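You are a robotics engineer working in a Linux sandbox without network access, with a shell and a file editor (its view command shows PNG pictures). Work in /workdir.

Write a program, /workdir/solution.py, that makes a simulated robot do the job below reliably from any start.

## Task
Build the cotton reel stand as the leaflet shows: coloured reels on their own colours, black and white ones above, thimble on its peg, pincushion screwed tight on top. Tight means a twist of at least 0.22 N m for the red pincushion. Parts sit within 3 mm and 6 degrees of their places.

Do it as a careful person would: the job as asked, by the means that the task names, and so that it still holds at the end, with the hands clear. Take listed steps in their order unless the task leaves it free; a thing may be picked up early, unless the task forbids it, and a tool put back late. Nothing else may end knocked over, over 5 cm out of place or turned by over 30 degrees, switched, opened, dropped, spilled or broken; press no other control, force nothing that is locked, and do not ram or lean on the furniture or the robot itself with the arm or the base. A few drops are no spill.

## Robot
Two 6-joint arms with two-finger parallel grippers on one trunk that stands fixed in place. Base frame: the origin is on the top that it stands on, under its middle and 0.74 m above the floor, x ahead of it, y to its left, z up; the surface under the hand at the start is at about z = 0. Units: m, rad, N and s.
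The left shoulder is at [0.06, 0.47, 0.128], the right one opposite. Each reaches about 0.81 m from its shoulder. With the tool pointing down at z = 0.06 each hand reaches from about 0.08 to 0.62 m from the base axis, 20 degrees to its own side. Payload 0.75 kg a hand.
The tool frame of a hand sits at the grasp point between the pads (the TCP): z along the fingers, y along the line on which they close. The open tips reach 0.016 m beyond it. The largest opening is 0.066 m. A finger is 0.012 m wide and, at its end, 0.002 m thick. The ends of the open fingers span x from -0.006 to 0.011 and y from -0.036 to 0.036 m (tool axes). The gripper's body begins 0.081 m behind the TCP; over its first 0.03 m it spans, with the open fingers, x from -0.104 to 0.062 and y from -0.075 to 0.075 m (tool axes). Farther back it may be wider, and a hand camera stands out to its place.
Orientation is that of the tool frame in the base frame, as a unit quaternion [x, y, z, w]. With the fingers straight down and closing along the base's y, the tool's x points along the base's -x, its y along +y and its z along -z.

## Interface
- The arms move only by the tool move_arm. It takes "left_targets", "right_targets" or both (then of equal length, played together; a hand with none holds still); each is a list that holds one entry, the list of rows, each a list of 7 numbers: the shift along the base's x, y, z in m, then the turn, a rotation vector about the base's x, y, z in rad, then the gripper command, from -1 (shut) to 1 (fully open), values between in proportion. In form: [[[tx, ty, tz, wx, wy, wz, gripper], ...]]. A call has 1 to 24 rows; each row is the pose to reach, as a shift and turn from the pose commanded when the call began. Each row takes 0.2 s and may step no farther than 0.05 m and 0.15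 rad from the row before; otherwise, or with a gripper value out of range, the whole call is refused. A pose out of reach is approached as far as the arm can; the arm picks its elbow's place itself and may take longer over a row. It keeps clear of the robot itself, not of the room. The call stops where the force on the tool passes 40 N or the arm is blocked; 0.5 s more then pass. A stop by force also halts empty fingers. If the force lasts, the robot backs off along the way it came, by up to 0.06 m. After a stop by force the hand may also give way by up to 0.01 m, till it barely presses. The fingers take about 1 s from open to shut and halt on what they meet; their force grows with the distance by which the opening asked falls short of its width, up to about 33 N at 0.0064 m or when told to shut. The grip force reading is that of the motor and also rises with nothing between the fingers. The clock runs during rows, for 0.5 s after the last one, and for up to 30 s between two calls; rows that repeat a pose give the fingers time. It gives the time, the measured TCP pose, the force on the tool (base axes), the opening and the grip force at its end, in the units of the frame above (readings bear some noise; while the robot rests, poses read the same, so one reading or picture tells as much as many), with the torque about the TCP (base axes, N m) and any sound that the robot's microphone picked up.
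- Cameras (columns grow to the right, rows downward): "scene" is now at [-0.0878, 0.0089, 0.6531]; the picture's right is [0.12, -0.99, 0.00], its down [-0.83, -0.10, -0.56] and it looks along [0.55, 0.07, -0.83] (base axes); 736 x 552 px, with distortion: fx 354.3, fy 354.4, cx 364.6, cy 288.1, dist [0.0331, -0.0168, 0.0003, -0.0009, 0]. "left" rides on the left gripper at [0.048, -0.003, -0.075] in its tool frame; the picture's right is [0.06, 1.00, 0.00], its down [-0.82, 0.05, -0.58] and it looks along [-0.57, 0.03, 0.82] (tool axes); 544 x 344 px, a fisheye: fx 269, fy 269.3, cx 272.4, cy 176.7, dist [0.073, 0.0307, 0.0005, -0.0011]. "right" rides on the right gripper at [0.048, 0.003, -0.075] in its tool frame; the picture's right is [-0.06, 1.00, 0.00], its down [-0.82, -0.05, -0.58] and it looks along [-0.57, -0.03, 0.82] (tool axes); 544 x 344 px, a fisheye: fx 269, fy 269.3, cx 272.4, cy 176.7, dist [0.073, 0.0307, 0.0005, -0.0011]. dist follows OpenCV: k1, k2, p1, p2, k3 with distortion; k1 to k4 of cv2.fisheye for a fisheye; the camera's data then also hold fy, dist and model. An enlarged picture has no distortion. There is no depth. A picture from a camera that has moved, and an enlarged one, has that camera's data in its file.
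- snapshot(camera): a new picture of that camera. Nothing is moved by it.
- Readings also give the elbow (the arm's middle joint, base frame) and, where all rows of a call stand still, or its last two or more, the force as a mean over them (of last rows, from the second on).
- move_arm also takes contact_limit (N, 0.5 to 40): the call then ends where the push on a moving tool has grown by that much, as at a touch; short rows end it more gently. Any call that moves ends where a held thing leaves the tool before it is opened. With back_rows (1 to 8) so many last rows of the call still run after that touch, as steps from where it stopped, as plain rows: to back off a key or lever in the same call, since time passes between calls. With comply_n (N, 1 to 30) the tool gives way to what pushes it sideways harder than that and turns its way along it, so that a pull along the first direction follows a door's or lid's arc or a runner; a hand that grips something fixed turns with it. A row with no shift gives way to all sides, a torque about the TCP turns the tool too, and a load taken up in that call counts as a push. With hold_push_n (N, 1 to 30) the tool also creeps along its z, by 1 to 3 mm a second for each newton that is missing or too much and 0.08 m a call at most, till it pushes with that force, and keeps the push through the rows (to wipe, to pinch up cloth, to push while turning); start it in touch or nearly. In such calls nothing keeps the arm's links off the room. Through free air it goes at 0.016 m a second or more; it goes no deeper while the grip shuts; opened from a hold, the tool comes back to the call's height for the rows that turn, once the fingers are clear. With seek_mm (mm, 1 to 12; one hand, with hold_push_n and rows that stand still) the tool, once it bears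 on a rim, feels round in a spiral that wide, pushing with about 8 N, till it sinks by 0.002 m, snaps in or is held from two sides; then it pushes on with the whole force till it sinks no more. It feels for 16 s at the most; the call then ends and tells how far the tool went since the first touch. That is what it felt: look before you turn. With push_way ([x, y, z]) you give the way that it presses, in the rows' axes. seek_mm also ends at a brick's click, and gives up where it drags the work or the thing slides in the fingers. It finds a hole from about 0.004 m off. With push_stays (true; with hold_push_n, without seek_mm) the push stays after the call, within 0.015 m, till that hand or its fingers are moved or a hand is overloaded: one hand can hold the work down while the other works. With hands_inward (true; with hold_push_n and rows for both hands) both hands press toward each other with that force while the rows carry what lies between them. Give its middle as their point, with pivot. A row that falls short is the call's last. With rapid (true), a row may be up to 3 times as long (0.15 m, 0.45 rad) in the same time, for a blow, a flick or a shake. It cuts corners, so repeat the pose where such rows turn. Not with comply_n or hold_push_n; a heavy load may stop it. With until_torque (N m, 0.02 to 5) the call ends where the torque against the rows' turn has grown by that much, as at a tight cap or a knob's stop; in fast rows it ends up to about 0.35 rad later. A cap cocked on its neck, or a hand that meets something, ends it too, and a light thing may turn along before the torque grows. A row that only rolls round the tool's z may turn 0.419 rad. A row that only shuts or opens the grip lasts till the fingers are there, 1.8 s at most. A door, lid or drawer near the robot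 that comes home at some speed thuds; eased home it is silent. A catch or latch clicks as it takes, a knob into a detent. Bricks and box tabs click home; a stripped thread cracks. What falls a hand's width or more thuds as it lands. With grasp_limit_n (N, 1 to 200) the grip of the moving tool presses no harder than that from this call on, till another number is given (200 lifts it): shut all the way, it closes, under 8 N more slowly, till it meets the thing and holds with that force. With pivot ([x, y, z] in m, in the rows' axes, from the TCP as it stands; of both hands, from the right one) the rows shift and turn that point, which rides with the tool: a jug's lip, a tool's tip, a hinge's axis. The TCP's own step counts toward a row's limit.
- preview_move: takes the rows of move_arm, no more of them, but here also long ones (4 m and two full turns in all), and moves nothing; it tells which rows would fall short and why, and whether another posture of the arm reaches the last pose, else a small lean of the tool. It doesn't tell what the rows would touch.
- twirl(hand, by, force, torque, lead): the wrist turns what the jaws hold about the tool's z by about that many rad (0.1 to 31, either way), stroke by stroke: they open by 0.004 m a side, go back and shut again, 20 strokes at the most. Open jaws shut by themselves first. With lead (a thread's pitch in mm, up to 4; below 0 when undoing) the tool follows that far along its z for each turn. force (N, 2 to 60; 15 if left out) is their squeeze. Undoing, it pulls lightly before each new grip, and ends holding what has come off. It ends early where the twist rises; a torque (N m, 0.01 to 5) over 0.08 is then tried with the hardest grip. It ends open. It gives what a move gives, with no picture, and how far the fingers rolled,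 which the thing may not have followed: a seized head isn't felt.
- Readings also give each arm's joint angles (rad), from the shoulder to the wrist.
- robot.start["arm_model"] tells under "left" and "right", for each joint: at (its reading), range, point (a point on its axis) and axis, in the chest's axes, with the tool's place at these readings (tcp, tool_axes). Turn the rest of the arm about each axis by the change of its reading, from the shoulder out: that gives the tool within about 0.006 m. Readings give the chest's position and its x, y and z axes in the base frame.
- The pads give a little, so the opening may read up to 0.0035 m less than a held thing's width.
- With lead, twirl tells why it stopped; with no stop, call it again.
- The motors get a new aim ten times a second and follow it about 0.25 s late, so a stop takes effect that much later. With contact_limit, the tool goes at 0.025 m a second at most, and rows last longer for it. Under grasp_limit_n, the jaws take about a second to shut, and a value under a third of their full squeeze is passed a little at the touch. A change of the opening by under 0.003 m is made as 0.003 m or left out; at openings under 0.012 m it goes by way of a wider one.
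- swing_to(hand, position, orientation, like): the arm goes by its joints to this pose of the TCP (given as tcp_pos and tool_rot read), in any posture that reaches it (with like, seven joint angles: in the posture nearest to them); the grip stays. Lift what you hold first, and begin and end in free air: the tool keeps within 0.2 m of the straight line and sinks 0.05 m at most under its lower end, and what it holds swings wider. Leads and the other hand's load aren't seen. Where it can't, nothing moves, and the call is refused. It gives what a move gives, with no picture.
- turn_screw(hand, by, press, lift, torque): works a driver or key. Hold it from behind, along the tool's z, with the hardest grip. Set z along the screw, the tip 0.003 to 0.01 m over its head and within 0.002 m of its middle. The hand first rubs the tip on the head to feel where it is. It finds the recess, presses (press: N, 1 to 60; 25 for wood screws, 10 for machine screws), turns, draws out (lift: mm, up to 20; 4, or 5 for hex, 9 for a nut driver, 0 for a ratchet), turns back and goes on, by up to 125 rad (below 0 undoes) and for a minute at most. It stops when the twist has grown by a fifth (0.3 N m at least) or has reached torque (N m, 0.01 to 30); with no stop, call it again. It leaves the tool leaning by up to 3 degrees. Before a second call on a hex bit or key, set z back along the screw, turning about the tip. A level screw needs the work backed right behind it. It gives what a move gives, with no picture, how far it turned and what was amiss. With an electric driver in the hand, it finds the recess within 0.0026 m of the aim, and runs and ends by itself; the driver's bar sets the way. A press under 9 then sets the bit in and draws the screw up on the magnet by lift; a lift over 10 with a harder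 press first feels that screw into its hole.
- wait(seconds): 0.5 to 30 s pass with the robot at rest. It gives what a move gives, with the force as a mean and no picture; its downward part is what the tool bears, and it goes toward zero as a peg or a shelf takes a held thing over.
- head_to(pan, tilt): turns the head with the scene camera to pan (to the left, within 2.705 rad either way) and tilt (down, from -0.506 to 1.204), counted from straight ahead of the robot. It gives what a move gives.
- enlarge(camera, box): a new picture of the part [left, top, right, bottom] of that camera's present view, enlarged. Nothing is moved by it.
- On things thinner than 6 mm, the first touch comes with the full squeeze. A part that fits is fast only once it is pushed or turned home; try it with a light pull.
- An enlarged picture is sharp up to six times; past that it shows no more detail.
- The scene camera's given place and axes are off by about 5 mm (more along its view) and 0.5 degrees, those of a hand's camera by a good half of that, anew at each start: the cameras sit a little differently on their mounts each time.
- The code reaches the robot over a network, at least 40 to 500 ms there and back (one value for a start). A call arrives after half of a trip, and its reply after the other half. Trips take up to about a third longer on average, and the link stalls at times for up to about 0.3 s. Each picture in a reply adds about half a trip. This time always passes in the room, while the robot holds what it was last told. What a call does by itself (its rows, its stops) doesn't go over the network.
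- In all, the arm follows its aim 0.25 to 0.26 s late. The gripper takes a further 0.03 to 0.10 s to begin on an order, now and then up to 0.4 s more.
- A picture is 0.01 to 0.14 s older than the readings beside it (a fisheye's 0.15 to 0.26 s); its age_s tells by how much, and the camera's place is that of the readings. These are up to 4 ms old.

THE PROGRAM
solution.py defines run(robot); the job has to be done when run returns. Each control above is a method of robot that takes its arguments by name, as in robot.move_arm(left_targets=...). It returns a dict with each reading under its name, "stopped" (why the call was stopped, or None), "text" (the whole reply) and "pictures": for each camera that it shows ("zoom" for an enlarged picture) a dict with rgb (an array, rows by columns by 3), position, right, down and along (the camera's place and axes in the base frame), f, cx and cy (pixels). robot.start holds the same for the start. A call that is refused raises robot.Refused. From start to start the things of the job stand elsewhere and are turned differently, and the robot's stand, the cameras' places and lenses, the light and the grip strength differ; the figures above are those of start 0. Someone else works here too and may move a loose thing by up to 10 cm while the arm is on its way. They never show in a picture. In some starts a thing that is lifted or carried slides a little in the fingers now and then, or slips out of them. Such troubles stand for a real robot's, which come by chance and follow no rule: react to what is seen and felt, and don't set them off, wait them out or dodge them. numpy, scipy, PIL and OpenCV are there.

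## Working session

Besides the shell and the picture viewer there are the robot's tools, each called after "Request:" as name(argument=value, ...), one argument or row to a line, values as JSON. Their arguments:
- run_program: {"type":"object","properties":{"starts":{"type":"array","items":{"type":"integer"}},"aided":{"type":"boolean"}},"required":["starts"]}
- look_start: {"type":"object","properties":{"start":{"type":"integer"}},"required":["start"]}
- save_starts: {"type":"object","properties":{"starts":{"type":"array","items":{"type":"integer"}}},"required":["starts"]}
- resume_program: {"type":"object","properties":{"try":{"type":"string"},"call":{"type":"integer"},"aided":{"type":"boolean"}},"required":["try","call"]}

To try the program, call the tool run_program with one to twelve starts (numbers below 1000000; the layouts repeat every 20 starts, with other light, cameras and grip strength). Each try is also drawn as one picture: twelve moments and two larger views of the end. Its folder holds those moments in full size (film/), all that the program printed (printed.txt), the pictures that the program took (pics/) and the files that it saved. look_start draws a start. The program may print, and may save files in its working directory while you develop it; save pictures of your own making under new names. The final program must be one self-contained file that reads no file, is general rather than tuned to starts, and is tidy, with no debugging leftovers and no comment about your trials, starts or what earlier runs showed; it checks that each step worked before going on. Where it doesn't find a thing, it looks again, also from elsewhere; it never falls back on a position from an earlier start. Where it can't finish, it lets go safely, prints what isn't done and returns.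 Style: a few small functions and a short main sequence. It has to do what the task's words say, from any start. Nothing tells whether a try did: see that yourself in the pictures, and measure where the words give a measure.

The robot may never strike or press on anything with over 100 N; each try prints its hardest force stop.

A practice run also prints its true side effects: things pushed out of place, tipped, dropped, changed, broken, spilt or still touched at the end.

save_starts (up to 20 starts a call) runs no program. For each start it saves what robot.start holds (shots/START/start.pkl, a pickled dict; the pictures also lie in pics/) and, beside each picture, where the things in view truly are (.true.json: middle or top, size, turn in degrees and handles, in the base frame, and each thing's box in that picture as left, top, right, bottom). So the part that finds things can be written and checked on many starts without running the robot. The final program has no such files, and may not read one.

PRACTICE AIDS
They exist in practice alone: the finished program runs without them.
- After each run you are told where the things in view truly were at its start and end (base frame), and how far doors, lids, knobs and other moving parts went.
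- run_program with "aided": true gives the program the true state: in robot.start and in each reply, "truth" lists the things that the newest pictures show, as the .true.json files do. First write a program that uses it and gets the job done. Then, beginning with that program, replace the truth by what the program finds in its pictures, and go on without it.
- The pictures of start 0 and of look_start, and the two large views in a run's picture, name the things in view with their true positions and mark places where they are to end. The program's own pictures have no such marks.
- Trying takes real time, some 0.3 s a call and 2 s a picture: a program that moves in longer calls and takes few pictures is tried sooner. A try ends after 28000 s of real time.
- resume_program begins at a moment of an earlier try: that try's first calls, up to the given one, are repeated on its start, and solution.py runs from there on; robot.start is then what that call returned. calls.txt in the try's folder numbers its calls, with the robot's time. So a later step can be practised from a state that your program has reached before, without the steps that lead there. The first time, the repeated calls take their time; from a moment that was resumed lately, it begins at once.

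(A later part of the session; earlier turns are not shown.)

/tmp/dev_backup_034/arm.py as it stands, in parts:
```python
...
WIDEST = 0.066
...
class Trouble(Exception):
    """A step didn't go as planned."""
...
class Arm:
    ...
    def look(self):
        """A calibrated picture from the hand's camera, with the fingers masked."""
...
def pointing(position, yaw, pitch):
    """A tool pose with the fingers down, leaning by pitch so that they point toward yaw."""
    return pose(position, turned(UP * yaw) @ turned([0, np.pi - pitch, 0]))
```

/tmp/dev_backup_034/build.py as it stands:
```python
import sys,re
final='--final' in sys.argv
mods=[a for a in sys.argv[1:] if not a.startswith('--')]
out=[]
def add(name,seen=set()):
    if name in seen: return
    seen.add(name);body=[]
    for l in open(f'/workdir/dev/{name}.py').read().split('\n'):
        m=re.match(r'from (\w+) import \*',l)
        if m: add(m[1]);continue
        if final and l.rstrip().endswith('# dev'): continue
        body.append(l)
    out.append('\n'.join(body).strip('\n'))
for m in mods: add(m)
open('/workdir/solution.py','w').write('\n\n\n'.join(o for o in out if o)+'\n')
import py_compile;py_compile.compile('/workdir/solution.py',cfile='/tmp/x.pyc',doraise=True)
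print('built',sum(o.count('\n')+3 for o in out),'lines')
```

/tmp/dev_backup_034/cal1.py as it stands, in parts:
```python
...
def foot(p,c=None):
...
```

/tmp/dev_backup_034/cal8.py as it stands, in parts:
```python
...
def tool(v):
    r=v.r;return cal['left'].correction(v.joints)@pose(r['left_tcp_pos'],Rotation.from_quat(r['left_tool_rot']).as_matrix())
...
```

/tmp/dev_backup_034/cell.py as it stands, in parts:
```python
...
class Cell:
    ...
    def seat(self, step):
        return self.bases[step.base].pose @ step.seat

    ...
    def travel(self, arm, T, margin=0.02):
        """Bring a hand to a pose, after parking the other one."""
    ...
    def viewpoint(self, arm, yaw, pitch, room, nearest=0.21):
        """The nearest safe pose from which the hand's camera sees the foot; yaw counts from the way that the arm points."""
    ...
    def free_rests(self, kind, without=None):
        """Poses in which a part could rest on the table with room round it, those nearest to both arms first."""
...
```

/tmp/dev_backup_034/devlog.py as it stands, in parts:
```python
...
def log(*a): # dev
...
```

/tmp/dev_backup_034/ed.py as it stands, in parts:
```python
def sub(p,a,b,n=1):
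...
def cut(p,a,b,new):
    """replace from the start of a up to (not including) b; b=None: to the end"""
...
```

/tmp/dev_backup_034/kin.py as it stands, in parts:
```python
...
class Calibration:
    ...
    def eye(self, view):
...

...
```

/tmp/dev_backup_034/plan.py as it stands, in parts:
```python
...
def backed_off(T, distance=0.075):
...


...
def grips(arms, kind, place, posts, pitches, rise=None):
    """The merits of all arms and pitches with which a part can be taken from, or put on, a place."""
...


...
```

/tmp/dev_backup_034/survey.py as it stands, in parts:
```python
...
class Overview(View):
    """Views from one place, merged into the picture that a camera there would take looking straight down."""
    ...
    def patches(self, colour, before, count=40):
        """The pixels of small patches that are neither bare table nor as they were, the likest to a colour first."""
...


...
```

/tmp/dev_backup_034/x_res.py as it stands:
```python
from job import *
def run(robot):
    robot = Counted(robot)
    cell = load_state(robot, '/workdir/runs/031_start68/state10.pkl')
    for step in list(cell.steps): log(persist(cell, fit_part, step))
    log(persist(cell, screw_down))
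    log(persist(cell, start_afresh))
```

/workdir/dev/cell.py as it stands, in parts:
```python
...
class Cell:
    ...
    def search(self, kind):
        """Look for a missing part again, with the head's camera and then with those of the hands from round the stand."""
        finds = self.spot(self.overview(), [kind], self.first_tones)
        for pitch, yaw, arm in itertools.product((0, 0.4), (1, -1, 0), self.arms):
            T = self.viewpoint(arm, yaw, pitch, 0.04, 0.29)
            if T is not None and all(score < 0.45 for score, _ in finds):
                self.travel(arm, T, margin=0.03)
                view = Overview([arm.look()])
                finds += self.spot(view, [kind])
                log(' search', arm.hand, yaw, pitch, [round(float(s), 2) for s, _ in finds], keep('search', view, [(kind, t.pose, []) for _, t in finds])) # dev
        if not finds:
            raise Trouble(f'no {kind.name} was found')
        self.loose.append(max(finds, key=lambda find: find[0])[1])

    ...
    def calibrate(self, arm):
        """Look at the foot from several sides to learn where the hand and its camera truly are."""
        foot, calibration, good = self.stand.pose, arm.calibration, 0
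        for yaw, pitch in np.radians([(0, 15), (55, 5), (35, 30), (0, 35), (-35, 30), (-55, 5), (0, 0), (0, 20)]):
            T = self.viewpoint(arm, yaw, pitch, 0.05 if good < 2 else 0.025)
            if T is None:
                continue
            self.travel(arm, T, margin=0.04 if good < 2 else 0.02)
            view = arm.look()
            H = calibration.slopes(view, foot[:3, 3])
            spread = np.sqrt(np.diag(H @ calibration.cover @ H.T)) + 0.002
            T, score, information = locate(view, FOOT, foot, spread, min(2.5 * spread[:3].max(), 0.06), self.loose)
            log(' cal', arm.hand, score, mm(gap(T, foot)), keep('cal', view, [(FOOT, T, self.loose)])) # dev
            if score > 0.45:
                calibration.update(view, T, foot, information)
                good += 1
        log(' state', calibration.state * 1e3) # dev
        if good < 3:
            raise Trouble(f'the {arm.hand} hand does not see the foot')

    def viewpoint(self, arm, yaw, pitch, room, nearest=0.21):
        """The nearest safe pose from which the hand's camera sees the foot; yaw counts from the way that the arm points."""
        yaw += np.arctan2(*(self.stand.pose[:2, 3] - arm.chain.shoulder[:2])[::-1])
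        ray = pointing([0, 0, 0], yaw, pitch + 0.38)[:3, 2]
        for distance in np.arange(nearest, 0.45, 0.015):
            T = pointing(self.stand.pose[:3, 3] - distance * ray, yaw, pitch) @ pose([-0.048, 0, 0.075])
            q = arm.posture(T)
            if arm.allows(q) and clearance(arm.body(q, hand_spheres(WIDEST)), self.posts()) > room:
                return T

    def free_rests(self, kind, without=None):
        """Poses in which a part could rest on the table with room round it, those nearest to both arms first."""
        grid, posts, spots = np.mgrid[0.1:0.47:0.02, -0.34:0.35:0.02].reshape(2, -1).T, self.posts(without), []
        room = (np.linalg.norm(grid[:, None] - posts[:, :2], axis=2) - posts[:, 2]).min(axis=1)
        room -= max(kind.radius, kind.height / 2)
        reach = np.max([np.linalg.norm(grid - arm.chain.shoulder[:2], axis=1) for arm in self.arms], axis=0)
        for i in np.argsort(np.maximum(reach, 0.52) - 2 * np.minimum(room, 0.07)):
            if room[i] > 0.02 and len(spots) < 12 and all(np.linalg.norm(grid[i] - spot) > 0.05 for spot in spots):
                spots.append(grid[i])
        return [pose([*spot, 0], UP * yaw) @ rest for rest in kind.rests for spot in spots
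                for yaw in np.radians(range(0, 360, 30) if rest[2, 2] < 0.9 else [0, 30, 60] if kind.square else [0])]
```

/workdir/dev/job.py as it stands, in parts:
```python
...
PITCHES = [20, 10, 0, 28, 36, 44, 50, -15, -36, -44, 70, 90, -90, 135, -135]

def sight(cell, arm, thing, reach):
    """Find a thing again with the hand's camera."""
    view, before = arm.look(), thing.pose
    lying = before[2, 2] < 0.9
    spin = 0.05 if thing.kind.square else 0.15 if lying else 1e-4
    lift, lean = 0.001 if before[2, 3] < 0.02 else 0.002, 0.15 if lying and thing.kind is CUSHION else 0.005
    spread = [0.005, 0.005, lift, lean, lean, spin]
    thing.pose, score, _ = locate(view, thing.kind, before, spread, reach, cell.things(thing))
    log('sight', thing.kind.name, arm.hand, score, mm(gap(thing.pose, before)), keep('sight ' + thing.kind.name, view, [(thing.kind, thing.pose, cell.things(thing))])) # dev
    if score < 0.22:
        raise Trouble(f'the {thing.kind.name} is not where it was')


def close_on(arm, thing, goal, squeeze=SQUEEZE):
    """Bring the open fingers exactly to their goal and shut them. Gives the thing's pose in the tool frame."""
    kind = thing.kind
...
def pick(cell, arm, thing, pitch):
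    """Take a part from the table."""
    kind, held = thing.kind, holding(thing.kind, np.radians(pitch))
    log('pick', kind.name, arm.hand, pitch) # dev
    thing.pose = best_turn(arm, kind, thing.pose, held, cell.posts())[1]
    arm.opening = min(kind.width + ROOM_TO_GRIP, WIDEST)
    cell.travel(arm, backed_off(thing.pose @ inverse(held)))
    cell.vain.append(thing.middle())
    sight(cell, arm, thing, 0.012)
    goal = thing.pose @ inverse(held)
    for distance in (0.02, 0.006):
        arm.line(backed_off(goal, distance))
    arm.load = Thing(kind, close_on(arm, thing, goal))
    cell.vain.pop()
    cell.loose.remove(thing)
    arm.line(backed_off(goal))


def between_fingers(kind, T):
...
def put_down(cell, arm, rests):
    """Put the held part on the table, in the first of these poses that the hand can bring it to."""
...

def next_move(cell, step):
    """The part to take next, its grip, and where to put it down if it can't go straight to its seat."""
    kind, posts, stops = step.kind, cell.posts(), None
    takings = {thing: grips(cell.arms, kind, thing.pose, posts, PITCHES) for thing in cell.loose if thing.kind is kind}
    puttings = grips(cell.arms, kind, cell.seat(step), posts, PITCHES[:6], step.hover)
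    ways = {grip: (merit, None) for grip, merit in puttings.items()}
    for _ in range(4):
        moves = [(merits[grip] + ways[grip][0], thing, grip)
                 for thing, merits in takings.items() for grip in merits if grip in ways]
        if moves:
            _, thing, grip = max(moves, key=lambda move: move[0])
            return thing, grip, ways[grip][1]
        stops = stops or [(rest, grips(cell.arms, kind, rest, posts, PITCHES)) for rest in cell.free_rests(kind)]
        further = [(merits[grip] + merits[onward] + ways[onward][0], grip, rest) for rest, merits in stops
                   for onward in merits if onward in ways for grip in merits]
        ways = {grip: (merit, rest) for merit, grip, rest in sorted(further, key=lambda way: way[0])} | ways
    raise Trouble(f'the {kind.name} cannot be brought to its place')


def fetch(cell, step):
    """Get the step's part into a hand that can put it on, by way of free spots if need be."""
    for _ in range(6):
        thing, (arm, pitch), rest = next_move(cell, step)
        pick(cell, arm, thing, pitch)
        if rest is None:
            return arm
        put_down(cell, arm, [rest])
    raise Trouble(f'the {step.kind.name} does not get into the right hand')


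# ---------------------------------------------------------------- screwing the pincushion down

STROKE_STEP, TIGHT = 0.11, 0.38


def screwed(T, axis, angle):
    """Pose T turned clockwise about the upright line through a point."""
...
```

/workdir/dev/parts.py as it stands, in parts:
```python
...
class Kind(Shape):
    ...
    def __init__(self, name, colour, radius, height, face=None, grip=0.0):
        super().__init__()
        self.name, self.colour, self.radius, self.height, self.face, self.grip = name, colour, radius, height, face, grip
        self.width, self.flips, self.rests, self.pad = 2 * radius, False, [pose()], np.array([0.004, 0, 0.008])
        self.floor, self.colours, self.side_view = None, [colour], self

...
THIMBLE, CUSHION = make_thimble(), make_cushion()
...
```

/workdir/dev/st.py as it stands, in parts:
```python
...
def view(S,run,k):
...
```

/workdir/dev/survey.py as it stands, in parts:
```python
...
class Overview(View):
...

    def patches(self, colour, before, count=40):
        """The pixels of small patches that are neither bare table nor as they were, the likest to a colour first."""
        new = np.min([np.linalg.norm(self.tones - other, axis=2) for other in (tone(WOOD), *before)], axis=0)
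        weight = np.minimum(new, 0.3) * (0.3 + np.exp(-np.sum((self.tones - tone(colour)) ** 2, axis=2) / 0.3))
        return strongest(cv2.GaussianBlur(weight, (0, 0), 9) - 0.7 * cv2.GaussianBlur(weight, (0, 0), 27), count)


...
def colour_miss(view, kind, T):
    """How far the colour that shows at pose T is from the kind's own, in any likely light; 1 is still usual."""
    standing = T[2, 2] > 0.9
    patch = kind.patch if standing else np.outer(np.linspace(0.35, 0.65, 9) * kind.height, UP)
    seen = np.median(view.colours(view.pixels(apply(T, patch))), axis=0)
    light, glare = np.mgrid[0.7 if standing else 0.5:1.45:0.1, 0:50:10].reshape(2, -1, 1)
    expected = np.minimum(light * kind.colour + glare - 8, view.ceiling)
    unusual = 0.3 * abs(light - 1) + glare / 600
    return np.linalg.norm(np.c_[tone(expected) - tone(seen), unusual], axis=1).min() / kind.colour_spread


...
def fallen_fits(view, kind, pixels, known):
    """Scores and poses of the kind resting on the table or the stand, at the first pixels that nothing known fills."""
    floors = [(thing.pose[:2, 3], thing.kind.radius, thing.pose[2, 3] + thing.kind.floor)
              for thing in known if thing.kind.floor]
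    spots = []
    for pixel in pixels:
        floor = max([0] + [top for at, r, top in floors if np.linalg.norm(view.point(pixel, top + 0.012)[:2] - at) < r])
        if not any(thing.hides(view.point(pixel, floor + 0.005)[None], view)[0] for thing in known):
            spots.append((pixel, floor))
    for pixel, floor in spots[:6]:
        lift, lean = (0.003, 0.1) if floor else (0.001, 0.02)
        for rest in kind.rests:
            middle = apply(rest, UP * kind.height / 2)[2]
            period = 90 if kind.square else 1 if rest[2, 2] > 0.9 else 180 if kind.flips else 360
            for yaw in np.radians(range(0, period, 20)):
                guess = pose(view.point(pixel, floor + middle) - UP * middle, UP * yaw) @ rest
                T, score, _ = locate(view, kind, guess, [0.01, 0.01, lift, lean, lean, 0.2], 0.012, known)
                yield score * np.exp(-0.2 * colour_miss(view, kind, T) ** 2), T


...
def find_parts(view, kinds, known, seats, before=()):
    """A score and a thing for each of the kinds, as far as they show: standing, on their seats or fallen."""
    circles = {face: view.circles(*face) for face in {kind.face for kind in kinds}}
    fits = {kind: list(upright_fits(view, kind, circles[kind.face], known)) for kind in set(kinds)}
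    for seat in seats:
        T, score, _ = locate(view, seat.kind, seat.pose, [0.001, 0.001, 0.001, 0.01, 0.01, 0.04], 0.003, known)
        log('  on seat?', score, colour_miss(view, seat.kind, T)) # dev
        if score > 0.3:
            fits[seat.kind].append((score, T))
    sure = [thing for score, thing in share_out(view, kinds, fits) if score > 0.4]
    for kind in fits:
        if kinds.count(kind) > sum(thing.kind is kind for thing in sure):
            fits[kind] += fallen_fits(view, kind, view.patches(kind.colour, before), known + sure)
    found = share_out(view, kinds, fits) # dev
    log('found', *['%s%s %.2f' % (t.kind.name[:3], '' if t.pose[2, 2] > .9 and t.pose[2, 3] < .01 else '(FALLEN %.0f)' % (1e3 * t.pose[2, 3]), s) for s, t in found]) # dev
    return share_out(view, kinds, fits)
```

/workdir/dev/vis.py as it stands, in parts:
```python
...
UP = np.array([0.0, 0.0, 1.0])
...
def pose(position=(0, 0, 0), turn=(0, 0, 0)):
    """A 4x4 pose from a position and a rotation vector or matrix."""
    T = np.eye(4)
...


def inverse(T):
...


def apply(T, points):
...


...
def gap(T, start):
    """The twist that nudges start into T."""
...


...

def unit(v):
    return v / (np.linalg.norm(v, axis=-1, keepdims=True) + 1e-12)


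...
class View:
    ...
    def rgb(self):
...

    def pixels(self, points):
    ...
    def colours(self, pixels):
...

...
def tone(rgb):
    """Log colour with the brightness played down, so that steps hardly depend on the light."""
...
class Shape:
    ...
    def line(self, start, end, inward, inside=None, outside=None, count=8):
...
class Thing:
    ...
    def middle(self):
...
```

```bash
cd /workdir/dev && python3 - <<'EOF'
from ed import *
# ---- colours
sub('survey.py','''    def patches(self, colour, before, count=40):
        """The pixels of small patches that are neither bare table nor as they were, the likest to a colour first."""''','''    def patches(self, colours, before, count=40):
        """The pixels of small patches that are neither bare table nor as they were, the likest to the colours first."""''')
sub('survey.py','''        weight = np.minimum(new, 0.3) * (0.3 + np.exp(-np.sum((self.tones - tone(colour)) ** 2, axis=2) / 0.3))
''','''        unlike = np.min([np.sum((self.tones - tone(colour)) ** 2, axis=2) for colour in colours], axis=0)
        weight = np.minimum(new, 0.3) * (0.3 + np.exp(-unlike / 0.3))
''')
sub('survey.py','''    light, glare = np.mgrid[0.7 if standing else 0.5:1.45:0.1, 0:50:10].reshape(2, -1, 1)
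    expected = np.minimum(light * kind.colour + glare - 8, view.ceiling)
''','''    colours = np.array(kind.colours[:1] if standing else kind.colours)
    light, glare, which = np.mgrid[0.7 if standing else 0.5:1.45:0.1, 0:50:10, :len(colours)].reshape(3, -1, 1)
    expected = np.minimum(light * colours[which[:, 0].astype(int)] + glare - 8, view.ceiling)
''')
sub('survey.py','view.patches(kind.colour, before)','view.patches(kind.colours, before)')
sub('survey.py','1 if rest[2, 2] > 0.9 else 180','1 if on_end(rest) else 180')
sub('parts.py','''        self.name, self.colour, self.radius, self.height, self.face, self.grip = name, colour, radius, height, face, grip
''','''        self.name, self.radius, self.height, self.face, self.grip = name, radius, height, face, grip
''')
sub('vis.py','''def unit(v):''','''def on_end(T):
    return abs(T[2, 2]) > 0.9


def unit(v):''')
sub('cell.py','range(0, 360, 30) if rest[2, 2] < 0.9 else [0, 30, 60] if kind.square else [0])]','[0, 30, 60] if kind.square else [0] if on_end(rest) else range(0, 360, 30))]')
# ---- search
cut('cell.py','''        for pitch, yaw, arm in itertools.product((0, 0.4)''','''                view = Overview([arm.look()])''','''        middle = self.stand.pose[:3, 3]
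        behind = middle + 0.13 * unit((middle - self.scene.eye[:3, 3]) * [1, 1, 0])
        for target, yaw, arm in itertools.product((behind, middle), (0, 0.8, -0.8), self.arms):
            T = self.viewpoint(arm, target, yaw, 0.35, 0.04, 0.32)
            if T is not None and all(score < 0.4 for score, _ in finds):
                arm.opening = WIDEST
                self.travel(arm, T, margin=0.03)
''')
sub('cell.py',"log(' search', arm.hand, yaw, pitch,","log(' search', arm.hand, yaw,")
sub('cell.py','T = self.viewpoint(arm, yaw, pitch, 0.05 if good < 2 else 0.025)','T = self.viewpoint(arm, foot[:3, 3], yaw, pitch, 0.05 if good < 2 else 0.025, 0.21)')
sub('cell.py','''    def viewpoint(self, arm, yaw, pitch, room, nearest=0.21):
        """The nearest safe pose from which the hand's camera sees the foot; yaw counts from the way that the arm points."""
        yaw += np.arctan2(*(self.stand.pose[:2, 3] - arm.chain.shoulder[:2])[::-1])''','''    def viewpoint(self, arm, target, yaw, pitch, room, nearest):
        """The nearest safe pose from which the hand's camera sees a point; yaw counts from the way that the arm points."""
        yaw += np.arctan2(*(target - arm.chain.shoulder)[1::-1])''')
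sub('cell.py','T = pointing(self.stand.pose[:3, 3] - distance * ray, yaw, pitch)','T = pointing(target - distance * ray, yaw, pitch)')
# ---- which end is open
sub('job.py','''def sight(cell, arm, thing, reach):''','''def shows_hole(view, T):
    """Whether a dark hole shows where a lying thimble at pose T would have its closed end."""
    heights = np.arange(0.019, 0.03, 0.001)
    red = view.colours(view.pixels(apply(T, [[(x, y, z) for x, y, _ in THIMBLE.patch] for z in heights])))[..., 0]
    return np.median(red, axis=1).min() < 0.5 * np.median(view.rgb[:100, :, 0])


def sight(cell, arm, thing, reach):''')
sub('job.py','''        raise Trouble(f'the {thing.kind.name} is not where it was')
''','''        raise Trouble(f'the {thing.kind.name} is not where it was')
    if thing.kind is THIMBLE and not on_end(thing.pose) and shows_hole(view, thing.pose):
        log('  other way round') # dev
        thing.pose = pose(thing.middle(), UP * np.pi) @ pose(-thing.middle()) @ thing.pose
''')
sub('job.py','''    """Take a part from the table."""''','''    """Take a part from the table. Says whether it did; it doesn't if the part lies at quite another angle than thought."""''')
sub('job.py','''    goal = thing.pose @ inverse(held)
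    for distance''','''    goal = thing.pose @ inverse(held)
    if np.linalg.norm(gap(goal, arm.tool())[3:]) > 0.5:
        cell.vain.pop()
        return False
    for distance''')
sub('job.py','''    arm.line(backed_off(goal))
''','''    arm.line(backed_off(goal))
    return True
''')
cut('job.py','def next_move(cell, step):','# ---------------------------------------------------------------- screwing','''def next_move(cell, step):
    """The part to take next, its grip, and where to put it down if it has to be stood up or handed on first."""
    kind, posts, stops = step.kind, cell.posts(), None
    takings = {thing: grips(cell.arms, kind, thing.pose, posts, PITCHES) for thing in cell.loose if thing.kind is kind}
    puttings = grips(cell.arms, kind, cell.seat(step), posts, PITCHES[:6], step.hover)
    ways = {grip: (merit, None) for grip, merit in puttings.items()}

    def leads_on(grip, T):
        return grip in ways and (on_end(T) or ways[grip][1] is not None)

    for _ in range(5):
        moves = [(merits[grip] + ways[grip][0], thing, grip)
                 for thing, merits in takings.items() for grip in merits if leads_on(grip, thing.pose)]
        if moves:
            _, thing, grip = max(moves, key=lambda move: move[0])
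            return thing, grip, ways[grip][1]
        stops = stops or [(rest, grips(cell.arms, kind, rest, posts, PITCHES)) for rest in cell.free_rests(kind)]
        further = [(merits[grip] + merits[onward] + ways[onward][0], grip, rest) for rest, merits in stops
                   for onward in merits if leads_on(onward, rest) for grip in merits]
        ways = {grip: (merit, rest) for merit, grip, rest in sorted(further, key=lambda way: way[0])}
    raise Trouble(f'the {kind.name} cannot be brought to its place')


def fetch(cell, step):
    """Get the step's part into a hand that can put it on, by way of free spots if need be."""
    for _ in range(8):
        thing, (arm, pitch), rest = next_move(cell, step)
        if not pick(cell, arm, thing, pitch):
            continue
        if rest is None:
            return arm
        put_down(cell, arm, [rest])
    raise Trouble(f'the {step.kind.name} does not get into the right hand')


''')
EOF
grep -n "\.colour\b" *.py | grep -v "^t_\|^cal\|^dbg" | head; cd /workdir && python3 dev/build.py job && sed -n 1,74p dev/mock.py | cut -c1-220 | grep -n -i -E "LIE|sight|look|locate" ; (python3 dev/mock.py 0 2>&1 | tail -3 | cut -c1-250; LIE=1 python3 dev/mock.py 3 2>&1 | tail -5 | cut -c1-600)
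```

```text
built 1795 lines
13:    if os.environ.get('LIE'):
16:            if len(t.kind.rests)>1 and rng.random()<float(os.environ['LIE']): t.pose=S.pose([*t.pose[:2,3],0],[0,0,rng.uniform(0,7)])@t.kind.rests[1]
54:    S.locate=lambda view,shape,prior,*a,**k:(prior,.7,np.eye(6)*1e6)
55:    S.Arm.look=lambda self:V()
The stand is built and the pincushion is tight.
0 cpu 33 robot 855 calls 413 thi:l20 lon:r36 yel:l20 gre:l20 gre:r20 tea:r28 blu:l20 pur:l20 pin:l10 red:l20 ora:r20 tie:r10 tie:l20 sho:r28 bla:l20 whi:l20 bla:l20 whi:r20 was:l20 pin:r28 [screw left 15.000000000000018 1.3200000000000003 1.1]
Setback: 'V' object has no attribute 'colours'.
Setback: 'V' object has no attribute 'colours'.
Setback: 'V' object has no attribute 'colours'.
Not done: thimble, long pillar, yellow reel, green reel, teal reel, blue reel, purple reel, pink reel, red reel, orange reel, tier, short pillar, black reel, white reel, black reel, white reel, washer, pincushion, tightening the pincushion
3 cpu 99 robot 143 calls 44 thi:l-36 [TROUBLE AttributeError("'V' object has no attribute 'colours'") call 23] thi:l-36 [TROUBLE AttributeError("'V' object has no attribute 'colours'") call 26] thi:l-36 [TROUBLE AttributeError("'V' object has no attribute 'colours'") call 29] thi:l-36 [TROUBLE AttributeError("'V' object has no attribute 'colours'") call 32] thi:l-36 [TROUBLE AttributeError("'V' object has no attribute 'colours'") call 35] thi:l-36 [TROUBLE AttributeError("'V' object has no attribute 'colours'") call 38] thi:l-36 [TROUBLE AttributeError("'V' object has no attribute 'colours'") 
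```

```bash
cd /workdir; ls dev | head -80; wc -l dev/{vis,kin,parts,devlog,survey,arm,plan,cell,job}.py
```

```text
arm.py
base0.py
build.py
cal1.py
cal2.py
cal3.py
cal4.py
cal5.py
cal6.py
cal7.py
cal8.py
cell.py
dbg.py
devlog.py
ed.py
job.py
kin.py
layouts.pkl
mk_layouts.py
mk_layouts2.py
mk_random.py
mock.py
mont.py
moves.py
parts.py
plan.py
plot.py
st.py
stats.py
survey.py
t_col.py
t_feas.py
t_find.py
t_load.py
t_spots.py
t_sur.py
vis.py
x_collect.py
x_prev.py
x_res.py
x_screw.py
x_servo.py
x_stroke.py
  299 dev/vis.py
   99 dev/kin.py
  205 dev/parts.py
   68 dev/devlog.py
  173 dev/survey.py
  194 dev/arm.py
  133 dev/plan.py
  209 dev/cell.py
  419 dev/job.py
 1799 total
```

```bash
cd /workdir; cat dev/mock.py | head -150; cat dev/devlog.py; cat dev/x_res.py; cat dev/build.py
```

```text
"""Offline kinematic mock: python3 dev/mock.py layouts... (n+100 = mirrored); uses the built solution.py"""
import sys,os,pickle,time,importlib.util,numpy as np
from scipy.spatial.transform import Rotation
os.makedirs('/tmp/mock',exist_ok=True);os.chdir('/tmp/mock')
L=pickle.load(open('/workdir/dev/layouts.pkl','rb'))
def load():
    spec=importlib.util.spec_from_file_location('S','/workdir/solution.py');S=importlib.util.module_from_spec(spec);spec.loader.exec_module(S);return S
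def go(n,verbose=False):
    S=load();st=pickle.load(open(f'/workdir/shots/{n%20}/start.pkl','rb'))
    kinds={k.name:k for k in [S.FOOT,S.LEAFLET]+[s.kind for s in S.STEPS]}
    M=np.diag([1,-1,1,1.]) if 100<=n<1000 else np.eye(4)
    things=[S.Thing(kinds[k],M@T@M@(S.pose(turn=[0,0,np.pi]) if 100<=n<1000 and k=='foot' else np.eye(4))) for k,T in L[n if n>=1000 else n%100]]
    if os.environ.get('LIE'):
        rng=np.random.default_rng(n)
        for t in things[2:]:
            if len(t.kind.rests)>1 and rng.random()<float(os.environ['LIE']): t.pose=S.pose([*t.pose[:2,3],0],[0,0,rng.uniform(0,7)])@t.kind.rests[1]
    class R:
        class Refused(Exception): pass
        start=st;rows=0;calls=0
        def __init__(s):
            s.ch={h:S.Chain(st,h) for h in('left','right')};s.q={h:np.array(st[h+'_joint angles'])[S.JOINTS] for h in s.ch};s.w={h:.066 for h in s.ch};s.next=0.03
        def reply(s):
            r={'stopped':None,'time_s':s.rows*.2+s.calls*.7,'text':''}
            for h,c in s.ch.items():
                r[h+'_joint angles']=np.insert(s.q[h],2,0);r[h+'_tcp_pos']=c.forward(s.q[h])[:3,3];r[h+'_gripper_width']=s.w[h];r[h+'_force']=np.zeros(3);r[h+'_torque']=np.array([0,0,.5]);r[h+'_finger_force']=0
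            return r
        def move_arm(s,**k):
            s.calls+=1
            for h,c in s.ch.items():
                rows=k.get(h+'_targets')
                if not rows: continue
                rows=np.array(rows[0]);d=np.diff(np.r_[np.zeros((1,7)),rows],axis=0);s.rows+=len(rows)
                assert len(rows)<=24 and np.linalg.norm(d[:,:3],axis=1).max()<=.05,d
                Rs=[np.eye(3)]+[S.turned(r[3:6]) for r in rows]
                assert max(Rotation.from_matrix(b@a.T).magnitude() for a,b in zip(Rs,Rs[1:]))<=.15
                T=S.nudged(c.forward(s.q[h]),rows[-1,:6]);s.q[h]=c.solve(T);s.q[h]=2*s.q[h]-c.solve(c.forward(s.q[h]))
                e=np.linalg.norm(S.gap(c.forward(s.q[h]),T))
                if e>3e-3: print('   out of reach',h,e)
                o=(rows[-1,6]+1)/2*.066;s.w[h]=o if o>.001 else s.next
            r=s.reply()
            if 'until_torque' in k:
                s.turned=getattr(s,'turned',0)+np.linalg.norm(d[:,3:6],axis=1).sum()
                if s.turned>26: r['stopped']='torque grew'
            return r
        def snapshot(s,**k): return {}
        def swing_to(s,**k): return s.reply()
        def wait(s,**k): return s.reply()
    r=R()
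    class V:
        covers=[];joints=None
        def __init__(s): s.eye=np.eye(4)
    S.keep=lambda *a:''
    S.log=(lambda *a:print(*a)) if verbose else (lambda *a: trace.append('[%s]'%' '.join(map(str,a))) if a[0] in('TROUBLE',' route','screw') else None)
    S.locate=lambda view,shape,prior,*a,**k:(prior,.7,np.eye(6)*1e6)
    S.Arm.look=lambda self:V()
    S.WASHER_TOP=.17
    S.Cell.watch_stand=lambda *a:True
    S.Calibration.update=lambda *a:None
    S.Calibration.slopes=lambda s,*a:np.zeros((6,len(s.state)))
    def survey(self):
        for a in self.arms:
            if not a.parked: self.park(a)
        if self.stand is None: self.stand=self.bases[S.FOOT]=S.Thing(S.copy.deepcopy(S.FOOT),things[0].pose);self.others=things[1:2];self.loose=things[2:]
    S.Cell.survey=survey
    trace=[];pick=S.pick
    def pick2(cell,arm,thing,pitch,*a,**k):
        r.next=thing.kind.width-.002;trace.append('%s:%s%d'%(thing.kind.name[:3],arm.hand[0],pitch));return pick(cell,arm,thing,pitch,*a,**k)
    S.pick=pick2
    t=time.process_time();S.run(r)
    print(n,'cpu %.0f'%(time.process_time()-t),'robot %.0f'%r.reply()['time_s'],'calls',r.calls,*trace,flush=True)
    return S
if __name__=='__main__':
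    for a in sys.argv[1:]:
        if a!='-v': go(int(a),'-v' in sys.argv)
import time as _time # dev
_T0 = _time.time() # dev
_N = [0] # dev
PREVIEW = False # dev
def log(*a): # dev
    np.set_printoptions(precision=2, suppress=True, linewidth=250) # dev
    with open('log.txt', 'a') as f: print('%4d' % (_time.time() - _T0), *['%.2f' % x if isinstance(x, (float, np.floating)) else x for x in a], file=f) # dev
def mm(g): return np.r_[g[:3] * 1e3, np.degrees(g[3:])].round(1) # dev
def keep(name, view, items): # dev
    import pickle # dev
    _N[0] += 1 # dev
    im = np.ascontiguousarray(np.asarray(view.data['rgb'])[:, :, ::-1]); k = 2 if im.shape[1] < 600 else 1 # dev
    im = cv2.resize(im, None, fx=k, fy=k, interpolation=cv2.INTER_CUBIC) # dev
    for shape, T, bl in items: # dev
        P, px, n, st = visible_edges(view, shape, T, bl) # dev
        if len(px): # dev
            for p, o, g in zip(px, *edge_offsets(view, px, n, st, 1.5)): # dev
                cv2.circle(im, tuple(np.round(((p + .5) * k - .5) * 16).astype(int)), 20, (0, 255, 0) if g > .3 and abs(o) < 1.2 else (255, 0, 255) if g > .3 else (255, 120, 0), -1, cv2.LINE_AA, 4) # dev
    for h in view.covers: cv2.polylines(im, [np.round(np.clip(h, -5000, 5000) * k).astype(np.int32)], True, (0, 255, 255)) # dev
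    cv2.imwrite('k%03d_%s.jpg' % (_N[0], name.replace(' ', '_')), im) # dev
    d = dict(view.data); d['rgb'] = cv2.imencode('.png', np.asarray(d['rgb']))[1] # dev
    pickle.dump((d, view.eye, view.covers, [(getattr(s, 'name', ''), T, [(b.kind.name, b.pose) for b in bl]) for s, T, bl in items]), open('k%03d.pkl' % _N[0], 'wb')) # dev
    return 'k%03d' % _N[0] # dev
class Counted: # dev
    def __init__(s, robot): s.r, s.n, s.start, s.Refused = robot, 0, robot.start, robot.Refused # dev
    def __getattr__(s, name): # dev
        def call(**k): # dev
            if name == 'move_arm' and PREVIEW: # dev
                s.n += 1; t = s.r.preview_move(**{a: b for a, b in k.items() if 'targets' in a})['text'] # dev
                if 'every row' not in t: log('PREVIEW', s.n, t) # dev
            s.n += 1; r = getattr(s.r, name)(**k) # dev
            if r.get('stopped'): log('STOP', s.n, name, r['stopped']) # dev
            m = [l for l in r.get('text', '').split('\n') if 'sound' in l.lower() or 'microphone' in l.lower()] # dev
            if m: log('SOUND', s.n, m) # dev
            m = [l for l in r.get('text', '').split('\n') if name == 'move_arm' and l and not l.startswith(('left_', 'right_', 'chest', 'head', 'time_s', 'stopped')) and 'allow a turn' not in l] # dev
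            if m: log('TEXT', s.n, m) # dev
            return r # dev
        return call # dev
def _pickler(base, f, robot): # dev
    G = {k: v for k, v in globals().items() if isinstance(v, type) and v.__module__ == View.__module__} # dev
    G.update({'kind ' + k.name: k for k in [FOOT, LEAFLET] + [s.kind for s in STEPS]}, robot=robot) # dev
    ids = {id(v): k for k, v in G.items()} # dev
    class P(base): # dev
        def persistent_id(s, o): return ids.get(id(o)) # dev
        def persistent_load(s, k): return G[k] # dev
    return P(f) # dev
def save_state(cell, i): # dev
    import pickle # dev
    if type(cell.robot.r).__name__ != 'R': # dev
        m = cell.first_tones; cell.first_tones = None # dev
        if 'first_data' in vars(cell): pickle.dump(dict(vars(cell).pop('first_data')), open('first.pkl', 'wb')) # dev
        if cell.scene: cell.scene.data = dict(cell.scene.data, rgb=None) # dev
        for a in cell.arms: a.reply = {k: v for k, v in a.reply.items() if k not in ('pictures', 'truth')} # dev
        import os; name = 'state%02d.pkl' % i # dev
        with open('state%02d_%d.pkl' % (i, cell.robot.n) if os.path.exists(name) else name, 'wb') as f: _pickler(pickle.Pickler, f, cell.robot).dump(cell) # dev
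        cell.first_tones = m # dev
    log('== step', i, 'call', cell.robot.n) # dev
def load_state(robot, path): # dev
    import pickle # dev
    with open(path, 'rb') as f: cell = _pickler(pickle.Unpickler, f, robot).load() # dev
    import os # dev
    d = pickle.load(open(os.path.dirname(path) + '/first.pkl', 'rb')); cell.first_tones = Overview([View(d)]).tones # dev
    for a in cell.arms: a.__dict__.setdefault('shunned', []); a.__dict__.setdefault('adrift', True) # dev
    cell.__dict__.setdefault('vain', []) # dev
    cell.stand.kind.floor = FOOT_TOP # dev
    if TIER in cell.bases: cell.bases[TIER].kind.floor = .008 # dev
    cell.steps = [s for s in STEPS[len(STEPS) - len(cell.steps):]] if hasattr(cell, 'steps') else [] # dev
    return cell # dev
from job import *
def resync(cell, robot):
    for arm in cell.arms:
        arm.take(robot.start); arm.aim, arm.adrift, arm.load, arm.opening = arm.joints, True, None, min(arm.width, WIDEST)
        arm.parked = arm.tool()[2, 3] > 0.26 and abs(arm.tool()[1, 3]) > 0.45
def run(robot):
    robot = Counted(robot)
    cell = load_state(robot, '/workdir/runs/036_start98/state17.pkl')
    resync(cell, robot)
    cell.loose = []
    cell.survey()
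    cell.search(CUSHION)
    save_state(cell, 50)
    log(cell.loose[0].pose)
import sys,re
final='--final' in sys.argv
mods=[a for a in sys.argv[1:] if not a.startswith('--')]
out=[]
def add(name,seen=set()):
    if name in seen: return
    seen.add(name);body=[]
    for l in open(f'/workdir/dev/{name}.py').read().split('\n'):
        m=re.match(r'from (\w+) import \*',l)
        if m: add(m[1]);continue
        if final and l.rstrip().endswith('# dev'): continue
        body.append(l)
    out.append('\n'.join(body).strip('\n'))
for m in mods: add(m)
open('/workdir/solution.py','w').write('\n\n\n'.join(o for o in out if o)+'\n')
import py_compile;py_compile.compile('/workdir/solution.py',cfile='/tmp/x.pyc',doraise=True)
print('built',sum(o.count('\n')+3 for o in out),'lines')
```

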